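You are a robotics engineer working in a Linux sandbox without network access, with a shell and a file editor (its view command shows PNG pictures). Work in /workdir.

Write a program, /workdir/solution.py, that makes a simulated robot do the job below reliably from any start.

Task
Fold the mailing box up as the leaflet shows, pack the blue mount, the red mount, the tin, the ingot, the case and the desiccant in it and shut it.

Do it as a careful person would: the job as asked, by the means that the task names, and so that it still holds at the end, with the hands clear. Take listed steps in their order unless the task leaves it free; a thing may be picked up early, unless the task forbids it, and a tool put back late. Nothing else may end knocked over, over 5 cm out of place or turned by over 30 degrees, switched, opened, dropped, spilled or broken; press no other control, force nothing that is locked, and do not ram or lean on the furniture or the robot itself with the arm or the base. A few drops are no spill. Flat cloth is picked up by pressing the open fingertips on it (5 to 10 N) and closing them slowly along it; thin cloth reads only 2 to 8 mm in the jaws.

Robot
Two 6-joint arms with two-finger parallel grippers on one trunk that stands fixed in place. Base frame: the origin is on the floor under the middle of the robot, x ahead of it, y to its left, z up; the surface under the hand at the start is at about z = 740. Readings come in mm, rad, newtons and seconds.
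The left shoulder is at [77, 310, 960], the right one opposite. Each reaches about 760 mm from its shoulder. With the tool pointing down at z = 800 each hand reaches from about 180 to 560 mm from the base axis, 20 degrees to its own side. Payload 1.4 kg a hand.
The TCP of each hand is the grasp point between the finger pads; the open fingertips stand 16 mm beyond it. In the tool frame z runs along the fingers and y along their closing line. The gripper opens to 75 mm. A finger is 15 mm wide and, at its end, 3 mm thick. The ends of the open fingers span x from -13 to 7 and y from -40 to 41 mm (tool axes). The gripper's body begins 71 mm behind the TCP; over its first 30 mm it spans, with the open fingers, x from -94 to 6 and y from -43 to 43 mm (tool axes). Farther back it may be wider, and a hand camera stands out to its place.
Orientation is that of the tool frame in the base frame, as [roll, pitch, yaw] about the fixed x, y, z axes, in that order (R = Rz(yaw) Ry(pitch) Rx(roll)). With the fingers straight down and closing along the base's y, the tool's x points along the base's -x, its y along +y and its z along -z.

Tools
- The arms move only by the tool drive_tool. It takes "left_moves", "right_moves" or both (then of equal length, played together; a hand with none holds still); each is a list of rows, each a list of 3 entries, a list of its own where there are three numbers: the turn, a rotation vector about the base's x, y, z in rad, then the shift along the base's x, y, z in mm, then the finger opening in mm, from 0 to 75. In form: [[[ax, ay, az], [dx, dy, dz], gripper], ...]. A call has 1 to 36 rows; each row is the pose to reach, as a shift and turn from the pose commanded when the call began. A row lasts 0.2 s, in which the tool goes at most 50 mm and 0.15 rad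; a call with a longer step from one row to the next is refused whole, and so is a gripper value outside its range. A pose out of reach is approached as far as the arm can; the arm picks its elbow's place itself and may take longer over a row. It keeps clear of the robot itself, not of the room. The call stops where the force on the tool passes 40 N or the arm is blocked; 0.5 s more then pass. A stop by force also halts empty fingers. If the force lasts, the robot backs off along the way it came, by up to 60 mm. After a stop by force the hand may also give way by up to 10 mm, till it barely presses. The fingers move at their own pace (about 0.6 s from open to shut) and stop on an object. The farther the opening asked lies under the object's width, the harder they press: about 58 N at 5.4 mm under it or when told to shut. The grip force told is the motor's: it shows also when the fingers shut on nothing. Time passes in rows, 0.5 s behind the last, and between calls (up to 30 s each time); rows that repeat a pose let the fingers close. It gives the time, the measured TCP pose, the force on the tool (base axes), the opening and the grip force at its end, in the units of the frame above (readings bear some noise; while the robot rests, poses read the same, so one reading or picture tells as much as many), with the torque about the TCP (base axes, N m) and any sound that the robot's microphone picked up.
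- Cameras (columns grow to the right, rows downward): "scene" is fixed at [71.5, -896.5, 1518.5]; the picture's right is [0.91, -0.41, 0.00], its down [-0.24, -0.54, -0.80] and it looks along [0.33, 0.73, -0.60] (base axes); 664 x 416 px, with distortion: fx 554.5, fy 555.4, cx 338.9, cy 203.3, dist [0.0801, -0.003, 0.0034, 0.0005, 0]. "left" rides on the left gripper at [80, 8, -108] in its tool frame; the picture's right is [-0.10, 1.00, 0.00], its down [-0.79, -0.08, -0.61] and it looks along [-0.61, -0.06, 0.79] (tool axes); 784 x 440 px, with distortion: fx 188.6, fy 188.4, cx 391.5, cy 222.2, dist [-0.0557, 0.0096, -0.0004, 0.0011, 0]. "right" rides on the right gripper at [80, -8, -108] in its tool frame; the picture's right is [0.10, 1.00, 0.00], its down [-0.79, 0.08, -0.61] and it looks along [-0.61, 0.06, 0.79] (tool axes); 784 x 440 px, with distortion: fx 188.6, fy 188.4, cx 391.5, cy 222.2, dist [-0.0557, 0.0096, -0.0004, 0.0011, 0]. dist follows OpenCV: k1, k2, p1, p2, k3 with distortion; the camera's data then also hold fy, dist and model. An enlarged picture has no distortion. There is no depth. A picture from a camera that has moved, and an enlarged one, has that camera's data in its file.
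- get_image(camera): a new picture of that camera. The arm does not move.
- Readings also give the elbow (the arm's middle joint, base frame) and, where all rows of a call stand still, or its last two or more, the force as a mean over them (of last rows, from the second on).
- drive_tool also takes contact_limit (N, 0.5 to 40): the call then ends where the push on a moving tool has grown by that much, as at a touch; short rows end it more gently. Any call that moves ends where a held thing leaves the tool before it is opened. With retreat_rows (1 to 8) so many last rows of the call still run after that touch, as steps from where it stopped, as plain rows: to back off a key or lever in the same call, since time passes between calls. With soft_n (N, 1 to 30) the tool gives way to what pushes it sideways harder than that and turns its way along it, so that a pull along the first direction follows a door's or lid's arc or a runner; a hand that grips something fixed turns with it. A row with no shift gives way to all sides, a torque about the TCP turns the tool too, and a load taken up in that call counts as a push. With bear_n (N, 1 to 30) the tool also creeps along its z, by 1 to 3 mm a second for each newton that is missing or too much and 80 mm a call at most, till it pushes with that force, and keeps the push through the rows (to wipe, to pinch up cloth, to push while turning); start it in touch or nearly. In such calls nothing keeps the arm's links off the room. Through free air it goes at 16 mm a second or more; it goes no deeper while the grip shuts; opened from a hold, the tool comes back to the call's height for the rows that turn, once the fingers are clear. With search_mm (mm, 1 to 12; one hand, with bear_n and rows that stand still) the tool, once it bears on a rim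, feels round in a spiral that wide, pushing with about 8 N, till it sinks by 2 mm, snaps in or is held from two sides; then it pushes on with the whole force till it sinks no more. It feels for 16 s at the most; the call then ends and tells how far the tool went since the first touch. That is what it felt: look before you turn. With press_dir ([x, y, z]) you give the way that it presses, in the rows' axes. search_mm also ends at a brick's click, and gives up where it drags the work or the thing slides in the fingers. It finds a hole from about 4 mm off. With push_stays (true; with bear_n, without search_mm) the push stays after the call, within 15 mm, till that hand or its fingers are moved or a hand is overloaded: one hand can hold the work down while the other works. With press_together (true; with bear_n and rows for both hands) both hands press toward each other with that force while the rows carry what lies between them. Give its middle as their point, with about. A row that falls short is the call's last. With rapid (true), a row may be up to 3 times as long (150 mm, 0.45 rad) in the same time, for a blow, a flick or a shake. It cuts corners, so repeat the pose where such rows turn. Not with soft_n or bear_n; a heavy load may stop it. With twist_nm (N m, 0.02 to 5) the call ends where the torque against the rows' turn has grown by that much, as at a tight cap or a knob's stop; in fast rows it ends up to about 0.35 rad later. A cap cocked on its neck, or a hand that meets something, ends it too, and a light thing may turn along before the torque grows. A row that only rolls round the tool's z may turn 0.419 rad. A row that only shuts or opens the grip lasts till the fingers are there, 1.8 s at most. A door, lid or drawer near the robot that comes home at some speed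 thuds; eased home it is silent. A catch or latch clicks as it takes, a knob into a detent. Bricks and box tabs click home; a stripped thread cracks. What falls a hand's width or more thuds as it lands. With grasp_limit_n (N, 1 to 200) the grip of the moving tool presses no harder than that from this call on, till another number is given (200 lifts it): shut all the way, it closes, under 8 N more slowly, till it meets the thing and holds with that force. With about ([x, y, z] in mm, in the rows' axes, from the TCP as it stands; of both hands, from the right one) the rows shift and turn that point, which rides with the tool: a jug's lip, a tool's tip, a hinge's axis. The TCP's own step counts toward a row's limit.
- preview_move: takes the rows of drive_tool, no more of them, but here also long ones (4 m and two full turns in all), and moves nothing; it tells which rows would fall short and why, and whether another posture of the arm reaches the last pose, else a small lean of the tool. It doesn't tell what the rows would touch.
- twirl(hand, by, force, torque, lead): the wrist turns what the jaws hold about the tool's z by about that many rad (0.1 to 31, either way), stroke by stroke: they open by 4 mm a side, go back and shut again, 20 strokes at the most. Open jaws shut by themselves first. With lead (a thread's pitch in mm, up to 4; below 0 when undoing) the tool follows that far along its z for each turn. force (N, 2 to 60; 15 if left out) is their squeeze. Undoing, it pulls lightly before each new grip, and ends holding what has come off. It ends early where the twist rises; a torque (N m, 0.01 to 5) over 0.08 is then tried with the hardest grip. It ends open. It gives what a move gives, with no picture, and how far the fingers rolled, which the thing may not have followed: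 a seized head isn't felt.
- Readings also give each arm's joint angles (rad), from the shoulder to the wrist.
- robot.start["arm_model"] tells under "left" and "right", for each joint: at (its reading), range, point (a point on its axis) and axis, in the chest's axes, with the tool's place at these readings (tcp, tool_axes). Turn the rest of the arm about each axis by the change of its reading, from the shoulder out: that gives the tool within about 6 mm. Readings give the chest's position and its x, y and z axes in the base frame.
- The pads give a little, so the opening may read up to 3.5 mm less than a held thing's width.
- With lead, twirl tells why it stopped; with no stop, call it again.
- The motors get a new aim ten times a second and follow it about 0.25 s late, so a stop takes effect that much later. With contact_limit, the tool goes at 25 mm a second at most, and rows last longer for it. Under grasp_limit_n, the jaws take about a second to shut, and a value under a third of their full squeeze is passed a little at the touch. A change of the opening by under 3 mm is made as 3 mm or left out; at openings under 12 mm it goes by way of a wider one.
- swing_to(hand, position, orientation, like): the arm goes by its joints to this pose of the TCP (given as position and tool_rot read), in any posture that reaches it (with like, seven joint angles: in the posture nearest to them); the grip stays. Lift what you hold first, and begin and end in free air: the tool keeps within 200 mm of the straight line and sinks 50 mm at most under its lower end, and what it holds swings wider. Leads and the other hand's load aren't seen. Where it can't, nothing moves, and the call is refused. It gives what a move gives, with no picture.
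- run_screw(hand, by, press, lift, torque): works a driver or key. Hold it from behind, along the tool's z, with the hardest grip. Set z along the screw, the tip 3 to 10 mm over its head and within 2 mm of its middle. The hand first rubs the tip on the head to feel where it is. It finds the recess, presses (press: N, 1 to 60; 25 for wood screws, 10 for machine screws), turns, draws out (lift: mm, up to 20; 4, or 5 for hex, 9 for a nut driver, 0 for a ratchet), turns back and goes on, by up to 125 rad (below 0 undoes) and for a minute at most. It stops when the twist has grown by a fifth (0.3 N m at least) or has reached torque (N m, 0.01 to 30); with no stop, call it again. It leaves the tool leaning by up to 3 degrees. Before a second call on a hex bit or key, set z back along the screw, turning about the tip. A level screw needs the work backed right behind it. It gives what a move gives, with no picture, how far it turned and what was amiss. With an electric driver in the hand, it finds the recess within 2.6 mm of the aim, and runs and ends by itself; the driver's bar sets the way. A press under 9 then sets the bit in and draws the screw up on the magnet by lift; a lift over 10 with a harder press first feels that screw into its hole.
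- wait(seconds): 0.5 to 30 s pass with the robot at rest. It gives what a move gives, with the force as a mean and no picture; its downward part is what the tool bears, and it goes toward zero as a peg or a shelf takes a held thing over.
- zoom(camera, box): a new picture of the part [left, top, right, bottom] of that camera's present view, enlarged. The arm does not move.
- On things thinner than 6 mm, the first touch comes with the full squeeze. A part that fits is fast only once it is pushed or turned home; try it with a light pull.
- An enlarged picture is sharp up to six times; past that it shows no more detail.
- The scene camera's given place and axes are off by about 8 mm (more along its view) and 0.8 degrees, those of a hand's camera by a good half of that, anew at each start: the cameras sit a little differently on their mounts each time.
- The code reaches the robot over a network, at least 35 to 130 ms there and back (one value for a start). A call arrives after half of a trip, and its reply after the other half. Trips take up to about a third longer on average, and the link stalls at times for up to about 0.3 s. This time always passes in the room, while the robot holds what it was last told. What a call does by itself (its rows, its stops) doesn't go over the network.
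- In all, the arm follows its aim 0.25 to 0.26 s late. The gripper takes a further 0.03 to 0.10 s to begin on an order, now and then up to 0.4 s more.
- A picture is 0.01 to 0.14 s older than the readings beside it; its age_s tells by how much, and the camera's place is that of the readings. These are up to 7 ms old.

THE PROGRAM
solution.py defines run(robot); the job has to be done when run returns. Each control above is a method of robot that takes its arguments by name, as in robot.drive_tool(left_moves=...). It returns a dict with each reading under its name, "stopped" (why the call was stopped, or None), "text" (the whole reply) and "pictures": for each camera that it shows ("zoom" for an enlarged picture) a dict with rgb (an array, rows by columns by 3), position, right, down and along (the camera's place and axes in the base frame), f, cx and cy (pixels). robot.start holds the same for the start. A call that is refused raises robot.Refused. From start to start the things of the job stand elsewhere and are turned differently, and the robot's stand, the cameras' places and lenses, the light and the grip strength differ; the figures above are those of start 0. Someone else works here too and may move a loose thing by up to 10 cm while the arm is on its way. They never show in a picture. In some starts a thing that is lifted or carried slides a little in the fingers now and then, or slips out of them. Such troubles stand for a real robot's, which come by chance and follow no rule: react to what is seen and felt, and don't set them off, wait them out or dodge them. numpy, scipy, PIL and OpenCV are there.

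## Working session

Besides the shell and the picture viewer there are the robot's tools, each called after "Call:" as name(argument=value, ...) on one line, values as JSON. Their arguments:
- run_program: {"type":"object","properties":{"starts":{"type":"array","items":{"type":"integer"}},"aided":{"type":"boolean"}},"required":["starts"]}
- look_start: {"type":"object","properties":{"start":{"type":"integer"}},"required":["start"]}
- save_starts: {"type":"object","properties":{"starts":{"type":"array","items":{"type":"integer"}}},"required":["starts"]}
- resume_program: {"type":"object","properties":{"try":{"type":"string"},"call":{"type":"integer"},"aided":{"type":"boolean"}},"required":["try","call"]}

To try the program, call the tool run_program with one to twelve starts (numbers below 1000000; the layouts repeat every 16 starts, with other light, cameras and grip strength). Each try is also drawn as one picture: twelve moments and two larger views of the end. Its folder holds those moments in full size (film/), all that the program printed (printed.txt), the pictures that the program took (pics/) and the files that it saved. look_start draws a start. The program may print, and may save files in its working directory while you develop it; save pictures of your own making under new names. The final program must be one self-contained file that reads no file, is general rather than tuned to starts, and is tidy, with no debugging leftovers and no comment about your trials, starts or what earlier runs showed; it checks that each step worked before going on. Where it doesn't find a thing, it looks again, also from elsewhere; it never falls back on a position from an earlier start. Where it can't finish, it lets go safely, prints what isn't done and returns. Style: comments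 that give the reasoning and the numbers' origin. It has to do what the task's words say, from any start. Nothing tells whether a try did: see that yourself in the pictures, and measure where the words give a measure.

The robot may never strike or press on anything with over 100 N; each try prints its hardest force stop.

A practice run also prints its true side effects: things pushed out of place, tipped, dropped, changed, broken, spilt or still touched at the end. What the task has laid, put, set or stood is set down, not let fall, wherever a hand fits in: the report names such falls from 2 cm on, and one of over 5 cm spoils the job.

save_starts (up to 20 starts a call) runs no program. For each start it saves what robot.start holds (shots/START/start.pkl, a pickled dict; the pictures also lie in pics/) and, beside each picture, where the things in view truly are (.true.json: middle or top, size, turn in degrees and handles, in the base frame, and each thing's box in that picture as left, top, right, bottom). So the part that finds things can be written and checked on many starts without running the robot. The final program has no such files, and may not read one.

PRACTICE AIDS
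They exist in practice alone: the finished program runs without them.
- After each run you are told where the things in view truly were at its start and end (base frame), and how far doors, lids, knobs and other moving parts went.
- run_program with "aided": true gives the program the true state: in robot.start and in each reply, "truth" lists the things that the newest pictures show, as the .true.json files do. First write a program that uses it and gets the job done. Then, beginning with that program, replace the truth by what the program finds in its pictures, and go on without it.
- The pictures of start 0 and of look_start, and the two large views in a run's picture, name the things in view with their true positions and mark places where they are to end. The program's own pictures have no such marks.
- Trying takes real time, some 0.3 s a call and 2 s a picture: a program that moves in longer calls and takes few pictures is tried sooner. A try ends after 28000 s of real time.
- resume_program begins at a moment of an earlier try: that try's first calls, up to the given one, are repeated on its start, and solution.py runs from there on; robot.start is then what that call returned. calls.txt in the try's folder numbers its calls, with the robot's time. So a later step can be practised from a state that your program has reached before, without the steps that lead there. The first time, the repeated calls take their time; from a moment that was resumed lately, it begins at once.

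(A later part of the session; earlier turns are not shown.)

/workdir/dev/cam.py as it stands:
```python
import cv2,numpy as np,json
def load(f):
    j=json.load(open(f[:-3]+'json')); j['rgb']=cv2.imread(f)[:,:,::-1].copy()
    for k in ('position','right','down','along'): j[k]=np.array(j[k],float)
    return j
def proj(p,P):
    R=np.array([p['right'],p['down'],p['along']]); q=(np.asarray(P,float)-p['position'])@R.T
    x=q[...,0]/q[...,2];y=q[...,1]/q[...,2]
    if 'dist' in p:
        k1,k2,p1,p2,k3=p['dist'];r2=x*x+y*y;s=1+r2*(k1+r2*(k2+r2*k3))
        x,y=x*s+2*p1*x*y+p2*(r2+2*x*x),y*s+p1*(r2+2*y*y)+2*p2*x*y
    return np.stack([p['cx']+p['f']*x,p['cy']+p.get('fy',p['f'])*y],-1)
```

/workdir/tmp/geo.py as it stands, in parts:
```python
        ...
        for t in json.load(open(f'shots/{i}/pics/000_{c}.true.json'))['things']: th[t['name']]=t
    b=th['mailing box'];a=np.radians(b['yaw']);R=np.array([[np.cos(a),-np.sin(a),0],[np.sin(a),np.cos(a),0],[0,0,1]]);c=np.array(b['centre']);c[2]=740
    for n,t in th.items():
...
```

View /workdir/tmp/m0.png

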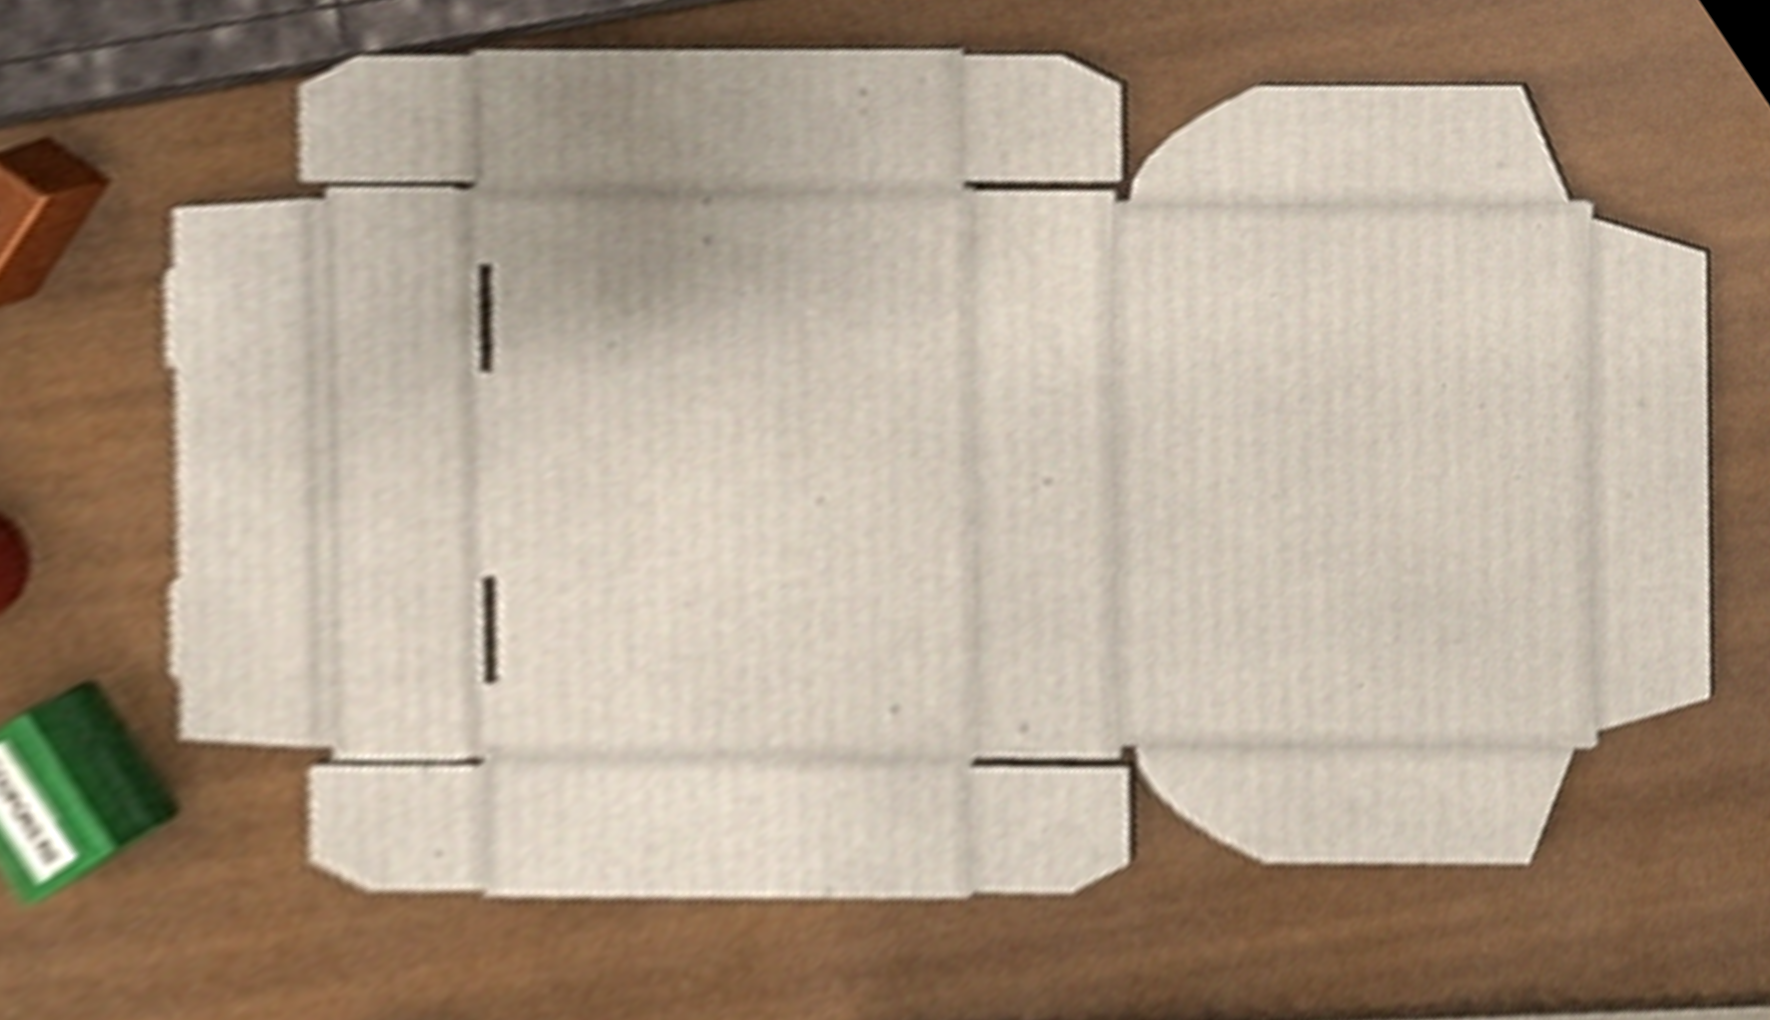

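```bash
cd /workdir; cat > dev/kin.py <<'E'
import numpy as np
from scipy.spatial.transform import Rotation as Rot
def rv(v): return Rot.from_rotvec(v).as_matrix()
def tov(R): return Rot.from_matrix(R).as_rotvec()
def unit(v): v=np.asarray(v,float); return v/np.linalg.norm(v)
def rod(a,t):
    K=np.array([[0,-a[2],a[1]],[a[2],0,-a[0]],[-a[1],a[0],0]]); return np.eye(3)+np.sin(t)*K+(1-np.cos(t))*K@K
def T(R=np.eye(3),p=(0,0,0)):
    M=np.eye(4);M[:3,:3]=R;M[:3,3]=p;return M
def inv(M): return T(M[:3,:3].T,-M[:3,:3].T@M[:3,3])
J=[0,1,3,4,5,6]
class Kin:
    def __init__(s,m,chest=(0,0,960)):
        s.q0=np.array(m['at'])[J];s.lim=np.array(m['range'])[J]
        s.p=np.array(m['point'])[J]+chest;s.a=np.array([unit(m['axis'][j]) for j in J])
        s.T0=T(Rot.from_matrix(np.array(m['tool_axes']).T).as_matrix(),np.array(m['tcp'])+chest)
    def fk(s,q,full=False):
        M=np.eye(4);P=[];A=[]
        for i in range(6):
            P.append(M[:3,:3]@s.p[i]+M[:3,3]);A.append(M[:3,:3]@s.a[i])
            R=rod(s.a[i],q[i]-s.q0[i]);M=M@T(R,s.p[i]-R@s.p[i])
        M=M@s.T0
        return (M,np.array(P),np.array(A)) if full else M
    def ik(s,G,q=None,n=40):
        q=(s.q0 if q is None else q).copy()
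        for _ in range(n):
            M,P,A=s.fk(q,True)
            e=np.r_[G[:3,3]-M[:3,3],200*tov(G[:3,:3]@M[:3,:3].T)]
            if np.linalg.norm(e)<.1: break
            Jm=np.vstack([np.cross(A,M[:3,3]-P).T,200*A.T])
            d=np.linalg.solve(Jm.T@Jm+100*np.eye(6),Jm.T@e);d*=min(1,.4/np.abs(d).max())
            q=np.clip(q+d,s.lim[:,0],s.lim[:,1])
        return q,np.linalg.norm(e)
def tool(z,x):
    z=unit(z);x=np.asarray(x,float);x=unit(x-z*(x@z));return np.column_stack([x,np.cross(z,x),z])
E
cat > tmp/reach.py <<'E'
import sys,pickle;sys.path.insert(0,'dev')
from kin import *
s=pickle.load(open('shots/2/start.pkl','rb'))
k=Kin(s['arm_model']['right'])
np.set_printoptions(precision=1,suppress=True)
M,P,A=k.fk(np.zeros(6),True);print(M,P,A,sep='\n')
for z in (756,800,860,950):
  for tilt in (-30,-15,0,15,30,45,60,75,90):
    out=[]
    for yaw in (0,90):
      ok=[];q=None
      for r in range(100,800,10):
        t=np.radians(tilt);Z=np.array([np.sin(t),0,-np.cos(t)]);R=tool(Z,[-np.cos(t),0,-np.sin(t)])@rod([0,0,1],np.radians(yaw))
        q,e=k.ik(T(R,[60+r,-300,z]),q)
        if e<1: ok.append(r)
      out.append((min(ok),max(ok)) if ok else None)
    print(z,tilt,out)
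E
python3 tmp/reach.py
```

```text
[[   1.     0.    -0.    64. ]
 [   0.    -0.     1.  -133.7]
 [   0.    -1.    -0.  1542.9]
 [   0.     0.     0.     1. ]]
[[  60.  -300.   919.1]
 [  80.  -300.   960. ]
 [  80.  -299.9 1224. ]
 [  20.  -299.9 1469. ]
 [ -19.5 -300.  1543. ]
 [  20.1 -264.7 1542.9]]
[[ 0.  0.  1.]
 [-0.  1.  0.]
 [-0.  1. -0.]
 [-0.  1. -0.]
 [ 1.  0.  0.]
 [ 0.  1. -0.]]
756 -30 [(100, 350), (100, 380)]
756 -15 [(100, 420), (100, 460)]
756 0 [(100, 490), (100, 530)]
756 15 [(120, 550), (160, 590)]
756 30 [(190, 610), (220, 650)]
756 45 [(250, 670), (260, 700)]
756 60 [None, (100, 730)]
756 75 [None, (100, 740)]
756 90 [None, (100, 160)]
800 -30 [(100, 340), (100, 360)]
800 -15 [(100, 420), (100, 450)]
800 0 [(100, 480), (100, 520)]
800 15 [(100, 550), (110, 590)]
800 30 [(150, 610), (200, 650)]
800 45 [(240, 670), (270, 700)]
800 60 [(300, 720), (100, 740)]
800 75 [(420, 750), (100, 750)]
800 90 [None, (100, 160)]
860 -30 [(100, 300), (100, 320)]
860 -15 [(100, 390), (100, 420)]
860 0 [(100, 470), (100, 510)]
860 15 [(100, 530), (100, 580)]
860 30 [(100, 600), (100, 640)]
860 45 [(130, 660), (100, 700)]
860 60 [(270, 720), (100, 740)]
860 75 [(330, 750), (100, 760)]
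860 90 [(520, 770), (100, 160)]
950 -30 [(100, 170), None]
950 -15 [(100, 300), (100, 320)]
950 0 [(100, 410), (100, 450)]
950 15 [(100, 500), (100, 540)]
950 30 [(100, 570), (100, 610)]
950 45 [(100, 640), (120, 680)]
950 60 [(160, 700), (140, 730)]
950 75 [(150, 740), (150, 760)]
950 90 [None, (100, 770)]
```

```bash
cd /workdir; cat > tmp/top.py <<'E'
import sys;sys.path.insert(0,'dev')
from cam import *
ims=[]
for i in range(16):
    p=load(f'shots/{i}/pics/000_scene.png')
    yy,xx=np.meshgrid(np.arange(700,-600,-3.),np.arange(1000,0,-3.))
    P=np.stack([xx,yy,0*xx+740],-1)
    m=proj(p,P).astype(np.float32)
    im=cv2.remap(p['rgb'][:,:,::-1],m[...,0],m[...,1],cv2.INTER_CUBIC)
    for y in (300,-300):
        cv2.circle(im,(int((700-y)/3),int((1000-60)/3)),int(500/3),(255,255,0),1)
    for x in range(200,800,200): cv2.line(im,(0,int((1000-x)/3)),(20,int((1000-x)/3)),(0,255,255),1)
    cv2.line(im,(233,0),(233,333),(0,255,255),1)
    cv2.putText(im,str(i),(5,25),0,.8,(0,0,255),2)
    ims.append(im)
cv2.imwrite('tmp/m0.png',np.vstack([np.hstack(ims[i:i+4]) for i in range(0,16,4)]))
E
python3 tmp/top.py
```

```text
(no output)
```

View /workdir/tmp/m0.png

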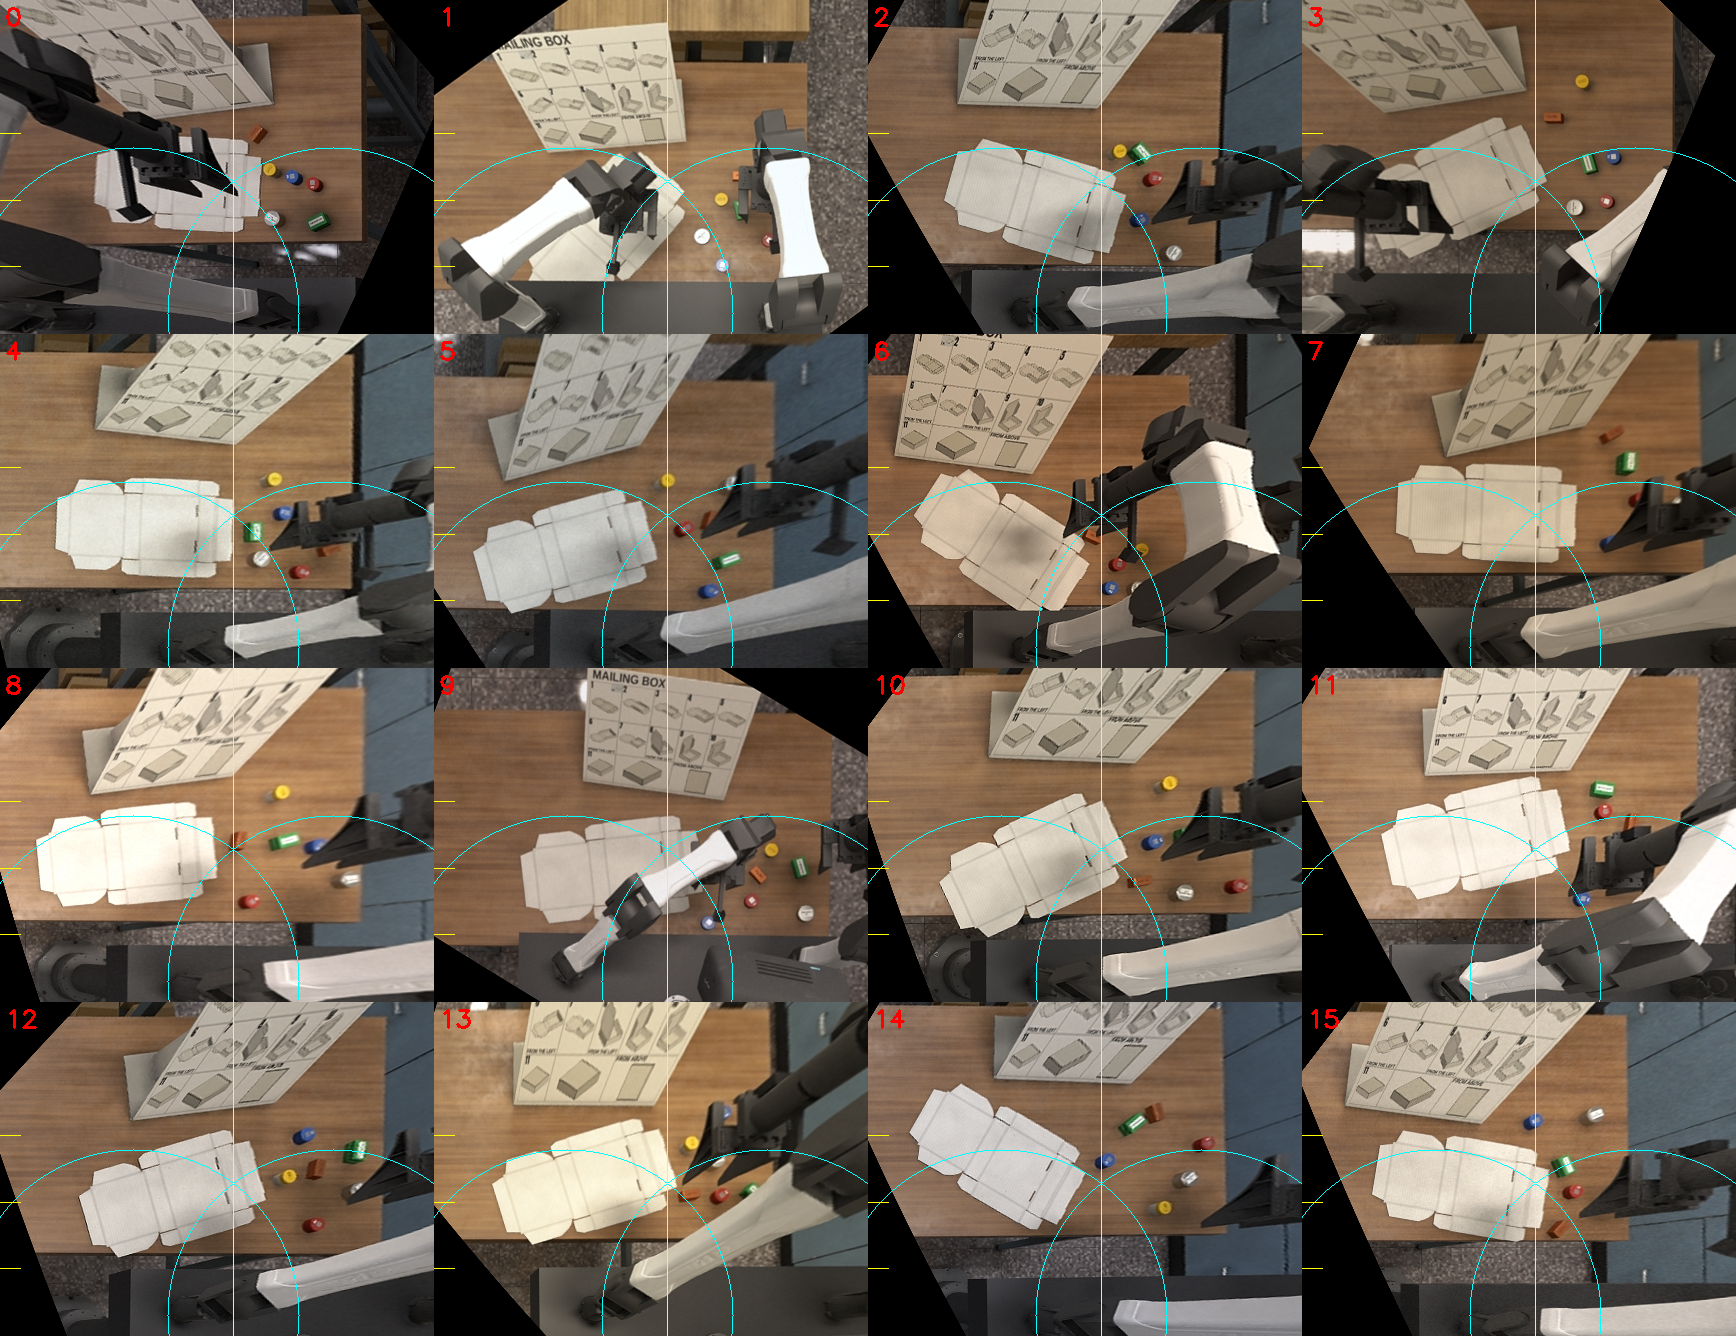

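```bash
cd /workdir; cat > dev/rig.py <<'E'
import numpy as np, pickle, os, glob
from kin import *
np.set_printoptions(precision=1,suppress=True,linewidth=200)
H=('left','right')
def pose(r,h): return T(Rot.from_euler('xyz',r[h+'_tool_rot']).as_matrix(),r[h+'_position'])
def lerp(A,B,t): return T(rv(t*tov(B[:3,:3]@A[:3,:3].T))@A[:3,:3],A[:3,3]+t*(B[:3,3]-A[:3,3]))
def nrows(A,B,mm,rad): return max(1,int(np.ceil(max(np.linalg.norm(B[:3,3]-A[:3,3])/mm,np.linalg.norm(tov(B[:3,:3]@A[:3,:3].T))/rad))))
class Rig:
    def __init__(s,robot,frm=None):
        s.robot=robot;s.r=robot.start;s.n=0;s.log=open('log.txt','w');s.hist=[];s.st={};s.states={}
        if frm:
            d=pickle.load(open(glob.glob(f'/workdir/runs/{frm[0]}*/states.pkl')[0],'rb'))
            s.n=frm[1];s.cmd,s.grip,s.kin,s.r,s.st=pickle.loads(d[s.n]);s.states={k:v for k,v in d.items() if k<=s.n}
        else:
            s.cmd={h:pose(s.r,h) for h in H};s.grip={h:75. for h in H}
            s.kin={h:Kin(s.r['arm_model'][h]) for h in H}
        s.truth={t['name'].replace('mailing box ',''):t for t in robot.start.get('truth',[])}
    def say(s,*a): print(f'[{s.n}]',*a,file=s.log,flush=True)
    def call(s,name,**k):
        r=getattr(s.robot,name)(**k);s.n+=1
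        if 'left_position' in r: s.r={a:b for a,b in r.items() if a!='pictures'}
        s.now={t['name'].replace('mailing box ',''):t for t in r.get('truth',[])};s.truth.update(s.now)
        s.hist.append((s.n,name,k,{a:b for a,b in r.items() if a!='pictures'},{h:s.cmd[h].copy() for h in H},s.r))
        s.keep()
        return r
    def keep(s): s.states[s.n]=pickle.dumps((s.cmd,s.grip,s.kin,s.r,s.st))
    def end(s):
        s.keep();pickle.dump(s.states,open('states.pkl','wb'));pickle.dump(s.hist,open('hist.pkl','wb'))
    def at(s,h): return pose(s.r,h)
    def q(s,h): return np.array(s.r[h+'_joint angles'])[J]
    def go(s,left=None,right=None,gl=None,gr=None,mm=40,rad=.13,hold=0,**kw):
        """left/right: pose or list of way poses (played together)"""
        W={h:(w if isinstance(w,list) else [w]) for h,w in zip(H,(left,right)) if w is not None}
        for h,g in zip(H,(gl,gr)):
            if g is not None:
                s.grip[h]=g;W.setdefault(h,[s.cmd[h]])
        m=max(map(len,W.values()));rows={h:[] for h in W};cur={h:s.cmd[h] for h in W}
        for i in range(m):
            nx={h:W[h][min(i,len(W[h])-1)] for h in W};n=max(nrows(cur[h],nx[h],mm,rad) for h in W)
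            for h in W: rows[h]+=[lerp(cur[h],nx[h],(j+1)/n) for j in range(n)]
            cur=nx
        for h in W: rows[h]+=[cur[h]]*hold
        N=len(next(iter(rows.values())))
        for i in range(0,N,36):
            k={h+'_moves':[[tov(P[:3,:3]@s.cmd[h][:3,:3].T).tolist(),(P[:3,3]-s.cmd[h][:3,3]).tolist(),float(s.grip[h])] for P in rows[h][i:i+36]] for h in W}
            for h in W: s.cmd[h]=rows[h][i:i+36][-1]
            r=s.call('drive_tool',**k,**kw)
            if r['stopped'] or 'bear_n' in kw or 'soft_n' in kw:
                for h in W: s.cmd[h]=s.at(h)
                s.keep()
            extra=[l for l in r['text'].split('\n') if not any(l.startswith(p) for p in ('t:','left_','right_','chest','left joints','right joints'))]
            s.say('go',*[f"{h[0]} at{s.at(h)[:3,3]} err{s.at(h)[:3,3]-s.cmd[h][:3,3]} {np.degrees(tov(s.at(h)[:3,:3]@s.cmd[h][:3,:3].T))} F{r[h+'_contact_force']} o{r[h+'_opening']}" for h in W],r['stopped'] or '',*extra)
            if r['stopped']: break
        return r
    def zoom(s,cam,box): return s.call('zoom',camera=cam,box=[int(b) for b in box])['pictures']['zoom']
    def pic(s,cam): return s.call('get_image',camera=cam)['pictures'][cam]
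    def angles(s): return {n:t['now'] for n,t in s.now.items() if 'now' in t}
E
cat > solution.py <<'E'
import sys, traceback
sys.path.insert(0,'/workdir/dev')
def run(robot):
    import exp
    exp.run(robot)
E
cat > dev/exp.py <<'E'
from rig import *
from cam import proj
def run(robot):
    g=Rig(robot)
    try: main(g,robot)
    finally: g.end()
def aim(h,p,tilt=0,roll=0,side=0):
    b=np.array([60,300 if h=='left' else -300]);a=np.arctan2(p[1]-b[1],p[0]-b[0])
    t=np.radians(tilt)
    R=rod([0,0,1],a)@rod([1,0,0],np.radians(side))@tool([np.sin(t),0,-np.cos(t)],[-np.cos(t),0,-np.sin(t)])@rod([0,0,1],np.radians(roll))
    return T(R,p)
def main(g,robot):
    sc=robot.start['pictures']['scene']
    g.go(right=aim('right',[300,-400,950]),gr=0)
    P=[([420,200,800],0,r,0) for r in (0,-45,-90,45,90)]+[([420,200,800],t,0,0) for t in (-25,25,50)]+[([420,200,800],0,0,s) for s in (-35,35)]+[([350,50,800],0,0,0),([450,350,800],0,0,0),([560,100,800],30,0,0),([420,200,900],0,0,0),([420,200,800],0,0,0)]
    for p,t,r,s in P:
        g.go(left=aim('left',p,t,r,s),gl=0,hold=1)
        g.pic('left')
        c=proj(sc,(g.at('left')@[-20,0,-35,1])[:3]);g.zoom('scene',[c[0]-88,c[1]-55,c[0]+88,c[1]+55])
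    g.go(left=aim('left',[300,400,950]))
    P=[([400,30,800],10,r,0) for r in (0,-45,45)]+[([480,120,800],t,0,0) for t in (30,50)]+[([380,-30,800],0,0,0),([400,30,900],10,0,0),([400,30,800],10,0,0)]
    for p,t,r,s in P:
        g.go(right=aim('right',p,t,r,s),gr=0,hold=1)
        g.pic('right')
E
```

```text
(no output)
```

Call:
run_program(starts=[7], aided=true)

```text
start 7: the program ran to its end; ended at 61 s after 63 calls; force stops 0; side effects: none; picture: runs/005_start7/film.png
truly, at the start (base frame, mm): mailing box middle [468.0, 92.0, 741.0], turned -3.0 degrees; blue mount middle [373.0, -186.0, 749.0], turned -61.0 degrees; mailing box inside top [468.0, 94.0, 743.0], turned -3.0 degrees; red mount middle [502.0, -272.0, 749.0], turned -158.0 degrees; tin middle [481.0, -377.0, 750.0], turned 49.0 degrees; ingot middle [696.0, -197.0, 748.0], turned -62.0 degrees; case middle [607.0, -236.0, 749.0], turned 175.0 degrees; desiccant middle [401.0, -302.0, 751.0], turned 25.0 degrees; mailing box left front ear middle [342.0, -14.0, 741.0], turned to -0.0 degrees (shut 90.0, open 0.0); mailing box left side middle [348.0, 99.0, 741.0], turned to 0.0 degrees (shut 90.0, open 0.0); mailing box left back ear middle [354.0, 209.0, 741.0], turned to 0.0 degrees (shut 90.0, open 0.0); mailing box front wall middle [463.0, -18.0, 741.0], turned to -0.0 degrees (shut 90.0, open 0.0); mailing box wall top middle [461.0, -45.0, 741.0], turned to -0.0 degrees (shut 90.0, open 0.0); mailing box inner wall middle [460.0, -72.0, 741.0], turned to 0.0 degrees (shut 90.0, open 0.0); mailing box back wall middle [474.0, 203.0, 741.0], turned to -0.0 degrees (shut 90.0, open 0.0); mailing box left lid wing middle [369.0, 317.0, 741.0], turned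 to 0.0 degrees (shut 90.0, open 0.0)
truly, at the end (base frame, mm): mailing box middle [468.0, 92.0, 741.0], turned -3.0 degrees; blue mount middle [373.0, -186.0, 749.0], turned -61.0 degrees; mailing box inside top [468.0, 94.0, 743.0], turned -3.0 degrees; red mount middle [502.0, -272.0, 749.0], turned -158.0 degrees; tin middle [481.0, -377.0, 750.0], turned 49.0 degrees; ingot middle [696.0, -197.0, 748.0], turned -62.0 degrees; case middle [607.0, -236.0, 749.0], turned 175.0 degrees; desiccant middle [401.0, -302.0, 751.0], turned 25.0 degrees; mailing box left front ear middle [342.0, -14.0, 741.0], turned to -0.0 degrees (shut 90.0, open 0.0); mailing box front wall middle [463.0, -18.0, 741.0], turned to -0.0 degrees (shut 90.0, open 0.0); mailing box left side middle [348.0, 99.0, 741.0], turned to 0.0 degrees (shut 90.0, open 0.0); mailing box wall top middle [461.0, -45.0, 741.0], turned to -0.0 degrees (shut 90.0, open 0.0); mailing box inner wall middle [460.0, -72.0, 741.0], turned to 0.0 degrees (shut 90.0, open 0.0); mailing box left back ear middle [354.0, 209.0, 741.0], turned to 0.0 degrees (shut 90.0, open 0.0); mailing box right front ear middle [583.0, -26.0, 741.0], turned to -0.0 degrees (shut 90.0, open 0.0); mailing box back wall middle [474.0, 203.0, 741.0], turned to -0.0 degrees (shut 90.0, open 0.0)
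truly, parts that move: mailing box left front ear turns from 90 (shut) to 0 (open) degrees: -0 at the start, -0 to -0 on the way, -0 at the end; mailing box left side turns from 90 (shut) to 0 (open) degrees: 0 at the start, 0 to 0 on the way, 0 at the end; mailing box left back ear turns from 90 (shut) to 0 (open) degrees: 0 at the start, 0 to 0 on the way, 0 at the end; mailing box front wall turns from 90 (shut) to 0 (open) degrees: -0 at the start, -0 to -0 on the way, -0 at the end; mailing box wall top turns from 90 (shut) to 0 (open) degrees: -0 at the start, -0 to -0 on the way, -0 at the end; mailing box inner wall turns from 90 (shut) to 0 (open) degrees: 0 at the start, 0 to 0 on the way, 0 at the end; mailing box back wall turns from 90 (shut) to 0 (open) degrees: -0 at the start, -0 to -0 on the way, -0 at the end; mailing box left lid wing turns from 90 (shut) to 0 (open) degrees: 0 at the start, 0 to 0 on the way, 0 at the end
```

```bash
cd /workdir; cat runs/005_start7/log.txt; cat > dev/mont.py <<'E'
import cv2,numpy as np,glob,sys
run,pat,cols,w=sys.argv[1],sys.argv[2],int(sys.argv[3]),int(sys.argv[4])
f=sorted(glob.glob(f'/workdir/runs/{run}*/{pat}'))
if len(sys.argv)>5: f=eval('f['+sys.argv[5]+']') if ':' in sys.argv[5] else [f[int(i)] for i in sys.argv[5].split(',')]
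h=int(w*.62);ims=[]
for n in f:
    im=cv2.imread(n);s=min(w/im.shape[1],h/im.shape[0]);im=cv2.resize(im,None,fx=s,fy=s,interpolation=cv2.INTER_AREA if s<1 else cv2.INTER_CUBIC)
    o=np.zeros((h,w,3),np.uint8);o[:im.shape[0],:im.shape[1]]=im[:h,:w];cv2.putText(o,n.split('/')[-1][:-4],(4,16),0,.55,(0,255,255),2);ims.append(o)
while len(ims)%cols: ims.append(ims[0]*0)
cv2.imwrite('/workdir/tmp/m0.png',np.vstack([np.hstack(ims[i:i+cols]) for i in range(0,len(ims),cols)]))
E
python3 dev/mont.py 005 'pics/*zoom.png' 3 560 0:12
```

```text
[1] go r at[ 299.1 -399.4  950.3] err[-0.9  0.6  0.3] [-0.   0.   0.1] F[-3.7, 4.3, -3.5] o0.0 
[2] go l at[417.1 201.1 801.9] err[-2.9  1.1  1.9] [0.3 0.2 0.3] F[-2.0, 0.1, 1.5] o0.0 
[5] go l at[419.6 200.6 797.5] err[-0.4  0.6 -2.5] [ 0.   0.5 -0.2] F[-5.4, 0.4, -0.9] o0.0 
[8] go l at[418.9 198.4 798.5] err[-1.1 -1.6 -1.5] [ 0.1  0.4 -0.5] F[-0.4, 0.1, -3.2] o0.0 
[11] go l at[419.1 201.6 797.4] err[-0.9  1.6 -2.6] [-0.   0.5  0.3] F[-0.1, 0.6, -1.1] o0.0 
[14] go l at[418.7 201.6 798.4] err[-1.3  1.6 -1.6] [0.1 0.4 0.5] F[3.5, -1.7, -3.2] o0.0 
[17] go l at[418.3 200.7 800.2] err[-1.7  0.7  0.2] [-0.  -0.5 -0.4] F[5.7, -1.0, 0.4] o0.0 
[20] go l at[419.9 199.7 798.4] err[-0.1 -0.3 -1.6] [-0.1  0.1 -0. ] F[1.8, -1.2, -1.9] o0.0 
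[23] go l at[421.7 199.  802.5] err[ 1.7 -1.   2.5] [-0.1 -0.3  0.1] F[1.0, 0.1, 0.9] o0.0 
[26] go l at[420.3 199.2 800.4] err[ 0.3 -0.8  0.4] [ 0.3 -0.1  0.1] F[-10.6, -1.2, 2.0] o0.0 
[29] go l at[421.4 199.7 801. ] err[ 1.4 -0.3  1. ] [-0.4 -0.4 -0.3] F[4.3, -2.3, -1.3] o0.0 
[32] go l at[348.7  53.3 798.8] err[-1.3  3.3 -1.2] [0.4 0.3 0. ] F[0.9, 0.1, -0.4] o0.0 
[35] go l at[452.1 352.2 801.3] err[2.1 2.2 1.3] [ 0.6 -0.4  0. ] F[-1.4, 0.3, 0.7] o0.0 
[38] go l at[558.4 100.1 800.1] err[-1.6  0.1  0.1] [-0.4  0.1  0. ] F[-2.6, 0.6, 0.0] o0.0 
[41] go l at[421.  196.9 896.5] err[ 1.  -3.1 -3.5] [-0.1  0.  -0.2] F[1.4, -0.1, -1.8] o0.0 
[44] go l at[421.5 198.8 801.8] err[ 1.5 -1.2  1.8] [-0.2 -0.4  0. ] F[5.5, -2.8, 0.4] o0.0 
[47] go l at[299.2 398.9 946.1] err[-0.8 -1.1 -3.9] [-0.1  0.4  0.3] F[2.1, -0.2, -2.3] o0.0 
[48] go r at[400.2  30.3 802.3] err[0.2 0.3 2.3] [ 0.3  0.  -0.2] F[-3.1, -3.4, -0.2] o0.0 
[50] go r at[399.4  29.2 795.7] err[-0.6 -0.8 -4.3] [-0.3  0.6 -0.5] F[1.8, 0.8, -0.4] o0.0 
[52] go r at[398.6  29.7 796. ] err[-1.4 -0.3 -4. ] [-0.6  0.5  0.3] F[1.1, 2.1, -0.4] o0.0 
[54] go r at[482.  118.9 803.5] err[ 2.  -1.1  3.5] [ 0.  -0.  -0.5] F[-3.6, -4.6, 0.6] o0.0 
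[56] go r at[480.7 118.8 795.8] err[ 0.7 -1.2 -4.2] [-0.3  0.1 -0.4] F[2.6, 2.2, -0.3] o0.0 
[58] go r at[377.7 -28.8 800. ] err[-2.3  1.2  0. ] [0.2 0.1 0. ] F[-2.2, -0.6, -0.3] o0.0 
[60] go r at[401.2  28.4 901.7] err[ 1.2 -1.6  1.7] [ 0.3 -0.2 -0.2] F[-12.0, -11.3, -3.4] o0.0 
[62] go r at[401.9  31.  804. ] err[1.9 1.  4. ] [ 0.4 -0.2 -0.1] F[0.9, 0.6, 0.8] o0.0 
```

View /workdir/tmp/m0.png

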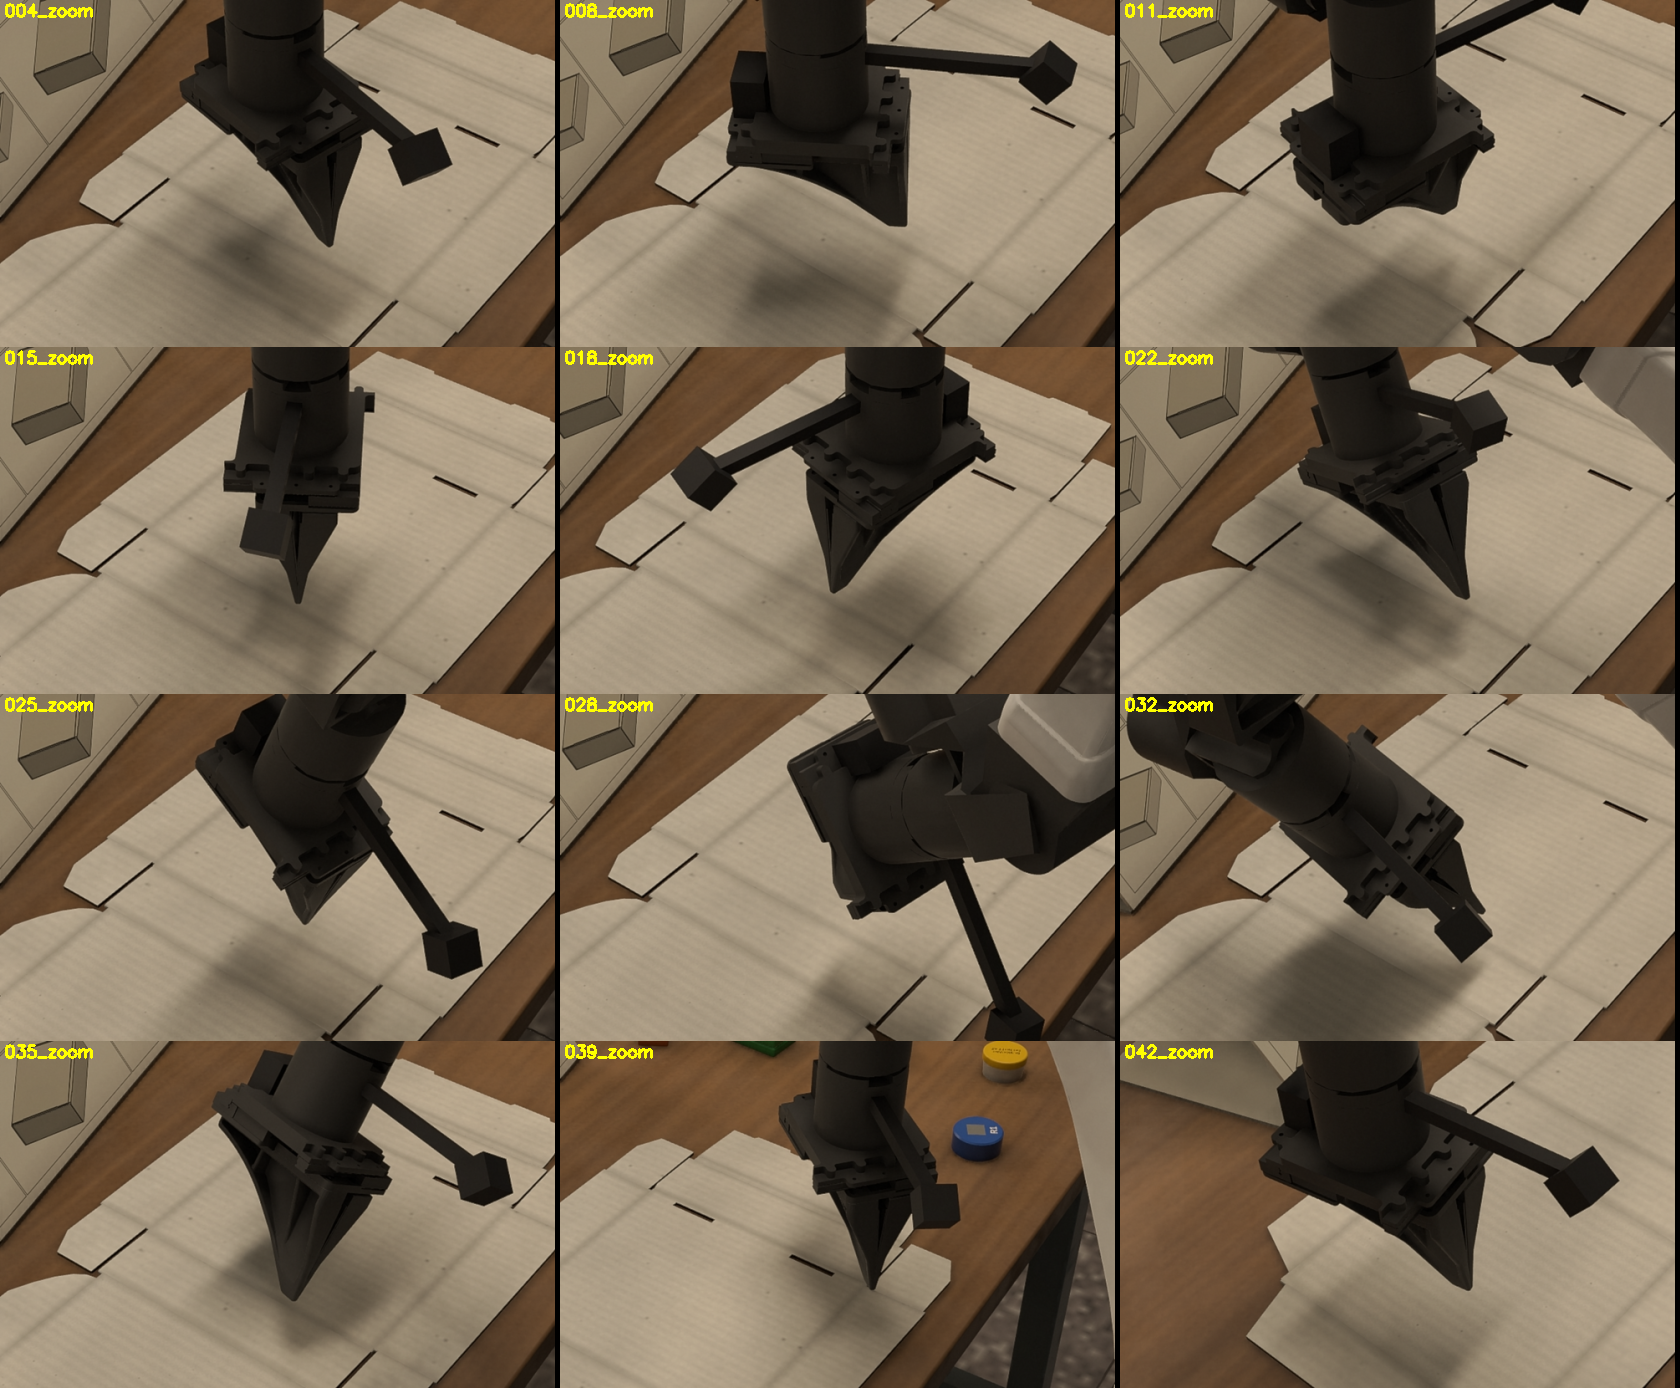

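```bash
cd /workdir; cat > dev/flat.py <<'E'
from cam import *
from kin import *
from scipy.ndimage import map_coordinates
from scipy.optimize import least_squares
half=[(0,-184),(36,-184),(37,-187),(69,-187),(70,-184),(90.5,-184),(93,-141),(93,-134.7),(97.5,-134.7),None,(99.5,-140),(134,-140),(143,-119),(143,-83.3),(145,-83.3),(145,83.3),(143,83.3),(143,119),(134,140),(99.5,140),None,(95,139),(106,146),(121,164),(133,184),(133,275),(92.7,290),(92.7,297.6),(87.5,297.6),(76,337),(0,337)]
def samples(step=4):
    P=[];N=[];I=[]
    for sg in (1,-1):
        for i,(a,b) in enumerate(zip(half,half[1:])):
            if a is None or b is None: continue
            a=np.array(a,float);b=np.array(b,float);L=np.linalg.norm(b-a)
            if L<8: continue
            d=(b-a)/L
            for t in np.arange(3,L-2.9,step):
                p=a+d*t;P.append([sg*p[0],p[1],3]);N.append([sg*d[1],-d[0],0]);I.append(i)
    return np.array(P),np.array(N),np.array(I)
def camT(p): return T(Rot.from_matrix(np.array([p['right'],p['down'],p['along']]).T).as_matrix(),p['position'])
def setT(p,C):
    q=dict(p);q['right'],q['down'],q['along']=C[:3,:3].T;q['position']=C[:3,3];return q
def app(M,P): return P@M[:3,:3].T+M[:3,3]
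def fit(p,B,rs=(25,14,8,4,3)):
    P,N,I=samples();W=app(B,P);Wn=app(B,P+N);C=camT(p)
    im=cv2.GaussianBlur(p['rgb'].astype(np.float32),(0,0),.7);bl=im[...,2];dark=cv2.dilate(cv2.morphologyEx((im.max(2)<55).astype(np.uint8),cv2.MORPH_OPEN,np.ones((5,5))),np.ones((7,7)))
    for r in rs:
        q=setT(p,C);a=proj(q,W);tg=proj(q,W+np.cross([0,0,1],Wn-W))-a;n=np.c_[tg[:,1],-tg[:,0]];n/=np.linalg.norm(n,axis=1)[:,None];n*=np.sign(((proj(q,Wn)-a)*n).sum(1))[:,None]
        c=(W-C[:3,3])@C[:3,:3];ok=(c[:,2]>20)&(np.hypot(c[:,0],c[:,1])<2.2*c[:,2])&(a>5).all(1)&(a<np.array(bl.shape[::-1])-5).all(1)
        s=np.arange(-r-1,r+1.01,.25);X=a[:,None]+s[None,:,None]*n[:,None]
        v=map_coordinates(bl,[X[...,1],X[...,0]],order=1);d=map_coordinates(dark,[X[...,1],X[...,0]],order=0)
        gr=(v[:,:-8]-v[:,8:])*(d[:,4:-4]==0);k=gr.argmax(1);ok&=gr.max(1)>20
        tgt=a+s[4:-4][k][:,None]*n
        def upd(x): return C@T(rv(x[:3]/200),x[3:])
        f=lambda x:((proj(setT(p,upd(x)),W[ok])-tgt[ok])*n[ok]).sum(1)
        o=least_squares(lambda x:np.r_[f(x),x*.02],np.zeros(6),loss='cauchy',f_scale=max(.4,r/6));res=f(o.x);C=upd(o.x)
    mmpp=1/np.abs(((proj(q,Wn)-a)*n).sum(1))
    return C,res,ok,I,mmpp
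E
cat > tmp/cal.py <<'E'
import sys,glob,pickle;sys.path.insert(0,'dev')
from flat import *
from rig import pose
h=pickle.load(open('runs/005_start7/hist.pkl','rb'))
R=[(x[2]['camera'],x[5]) for x in h if x[1]=='get_image']
fs=[f for f in sorted(glob.glob('runs/005_start7/pics/*.png'))[3:] if 'zoom' not in f]
B=T(rod([0,0,1],np.radians(-3.05)),[468.3,92.3,740])
acc={};out=[]
for f,(c,r) in zip(fs,R):
    p=load(f);C,res,ok,I,mm=fit(p,B);M=pose(r,c);X=inv(M)@camT(p);Mt=C@inv(X)
    E=inv(M)@Mt
    print(f[-13:],ok.sum(),'%.2f'%np.median(abs(res)),'base: d',Mt[:3,3]-M[:3,3],np.degrees(tov(Mt[:3,:3]@M[:3,:3].T)),'tool',E[:3,3],np.degrees(tov(E[:3,:3])))
    out.append((c,r,C))
    if np.median(abs(res))<.6:
        for i,e in zip(I[ok],-res*mm[ok]): acc.setdefault(i,[]).append(e)
for i in sorted(acc): print(half[i],half[i+1],'%.2f'%np.median(acc[i]),len(acc[i]))
pickle.dump(out,open('tmp/cal7.pkl','wb'))
E
python3 tmp/cal.py
```

```text
/003_left.png 297 0.38 base: d [-1.1 -2.   2.1] [-0.3 -3.2  0.2] tool [ 0.5 -2.2 -2.2] [-0.6 -3.1 -0.3]
/007_left.png 225 0.24 base: d [-1.1  2.1  1.7] [-0.  -3.3  0.3] tool [-0.1  2.4 -1.7] [ 1.6 -2.8 -0.3]
/010_left.png 180 0.25 base: d [-1.3  1.7  5.2] [ 0.2 -2.4  0.2] tool [-1.3  1.8 -5.2] [ 2.2 -0.8 -0.2]
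/014_left.png 203 0.24 base: d [-1.5 -0.   3.2] [-1.  -3.1  0.6] tool [ 0.7 -1.3 -3.2] [-2.2 -2.4 -0.5]
/017_left.png 178 0.24 base: d [-2.3 -0.5  5. ] [-1.1 -2.5  0.5] tool [-1.  -2.1 -5. ] [-2.7 -0.5 -0.5]
/021_left.png 295 0.29 base: d [-0.1 -0.6 -4.5] [-0.5 -3.4  0.2] tool [-1.9 -0.6  4. ] [-0.3 -3.4 -0.4]
/024_left.png 286 0.25 base: d [-2.5  0.6  6.7] [-0.6 -3.   0.3] tool [-0.4 -0.1 -7.2] [-0.3 -3.1 -0.1]
/027_left.png 248 0.24 base: d [-5.7  2.2 10.2] [-0.7 -2.9  0.3] tool [ -4.    0.6 -11.2] [-0.3 -3.  -0.1]
/031_left.png 220 0.22 base: d [0.2 2.4 1.4] [ 0.2 -3.3  0.7] tool [ 0.4  1.2 -2.5] [-1.1 -2.9  1.2]
/034_left.png 234 0.25 base: d [-2.1 -0.5 -1.4] [-1.  -3.5  0.2] tool [ 1.9 -1.7  0.6] [ 0.  -2.9 -2.2]
/038_left.png 181 0.21 base: d [-1.3 -1.5 -1.1] [-0.8 -3.1  0.5] tool [-0.  -2.   1.1] [-1.4 -2.9 -0.5]
/041_left.png 211 0.26 base: d [-1.5  0.7  2.3] [ 0.3 -3.7  0.6] tool [ 1.4  0.9 -2.3] [ 0.1 -3.7 -0.7]
/045_left.png 148 0.23 base: d [-1.4  2.5  5.9] [-0.7 -2.5  0.3] tool [-1.1  1.8 -6.2] [-0.4 -2.6 -0.1]
/048_left.png 327 0.28 base: d [-2.7 -1.9  0.9] [-0.4 -3.6  0.2] tool [ 2.1 -2.5 -0.9] [-0.6 -3.6 -0.2]
/051_left.png 290 0.38 base: d [-1.1 -1.3  2. ] [-0.5 -3.2  0.1] tool [ 0.8 -1.5 -2. ] [-0.4 -3.2 -0.1]
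056_right.png 268 0.23 base: d [-2.7 -0.1 -8.8] [ 0.2  1.9 -3.1] tool [3.5 1.8 8.3] [-0.8  1.2  3.3]
059_right.png 211 0.23 base: d [-3.2 -4.8 -8.7] [ 0.4  2.6 -3.2] tool [5.8 4.  7.6] [-2.2  0.1  3.5]
061_right.png 317 0.26 base: d [ 0.3  2.1 -7.9] [ 0.2  2.  -2.9] tool [0.7 1.2 8. ] [0.2 1.7 3.1]
064_right.png 222 0.25 base: d [ -0.8  -1.  -10.1] [ 0.5  2.4 -2.2] tool [ 6.2 -0.2  8.1] [-0.6  1.4  2.9]
066_right.png 239 0.24 base: d [ 1.2 -2.7 -9.9] [ 0.8  3.  -1.1] tool [ 8.2 -2.7  5.6] [-0.9  1.6  2.7]
068_right.png 257 0.23 base: d [-4.2  2.5 -7.8] [ 0.1  1.4 -3.2] tool [1.6 4.6 7.8] [-1.   1.   3.2]
071_right.png 298 0.23 base: d [-5.1  2.  -9.6] [ 0.1  1.6 -3. ] tool [4. 5. 9.] [-0.6  1.1  3.2]
073_right.png 269 0.21 base: d [-3.6  1.  -8.9] [ 0.2  1.8 -2.9] tool [3.5 3.2 8.4] [-0.9  1.2  3.1]
(0, -184) (36, -184) 0.15 219
(37, -187) (69, -187) 0.08 195
(70, -184) (90.5, -184) 0.12 123
(90.5, -184) (93, -141) 0.69 326
(99.5, -140) (134, -140) 0.03 268
(134, -140) (143, -119) -0.17 165
(143, -119) (143, -83.3) -0.01 252
(145, -83.3) (145, 83.3) -0.01 1254
(143, 83.3) (143, 119) 0.07 258
(143, 119) (134, 140) -0.11 155
(134, 140) (99.5, 140) -0.15 271
(95, 139) (106, 146) -1.83 67
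(106, 146) (121, 164) 0.25 168
(121, 164) (133, 184) -0.38 167
(133, 184) (133, 275) -0.37 662
(133, 275) (92.7, 290) 0.47 267
(87.5, 297.6) (76, 337) 0.41 252
(76, 337) (0, 337) 0.19 535
```

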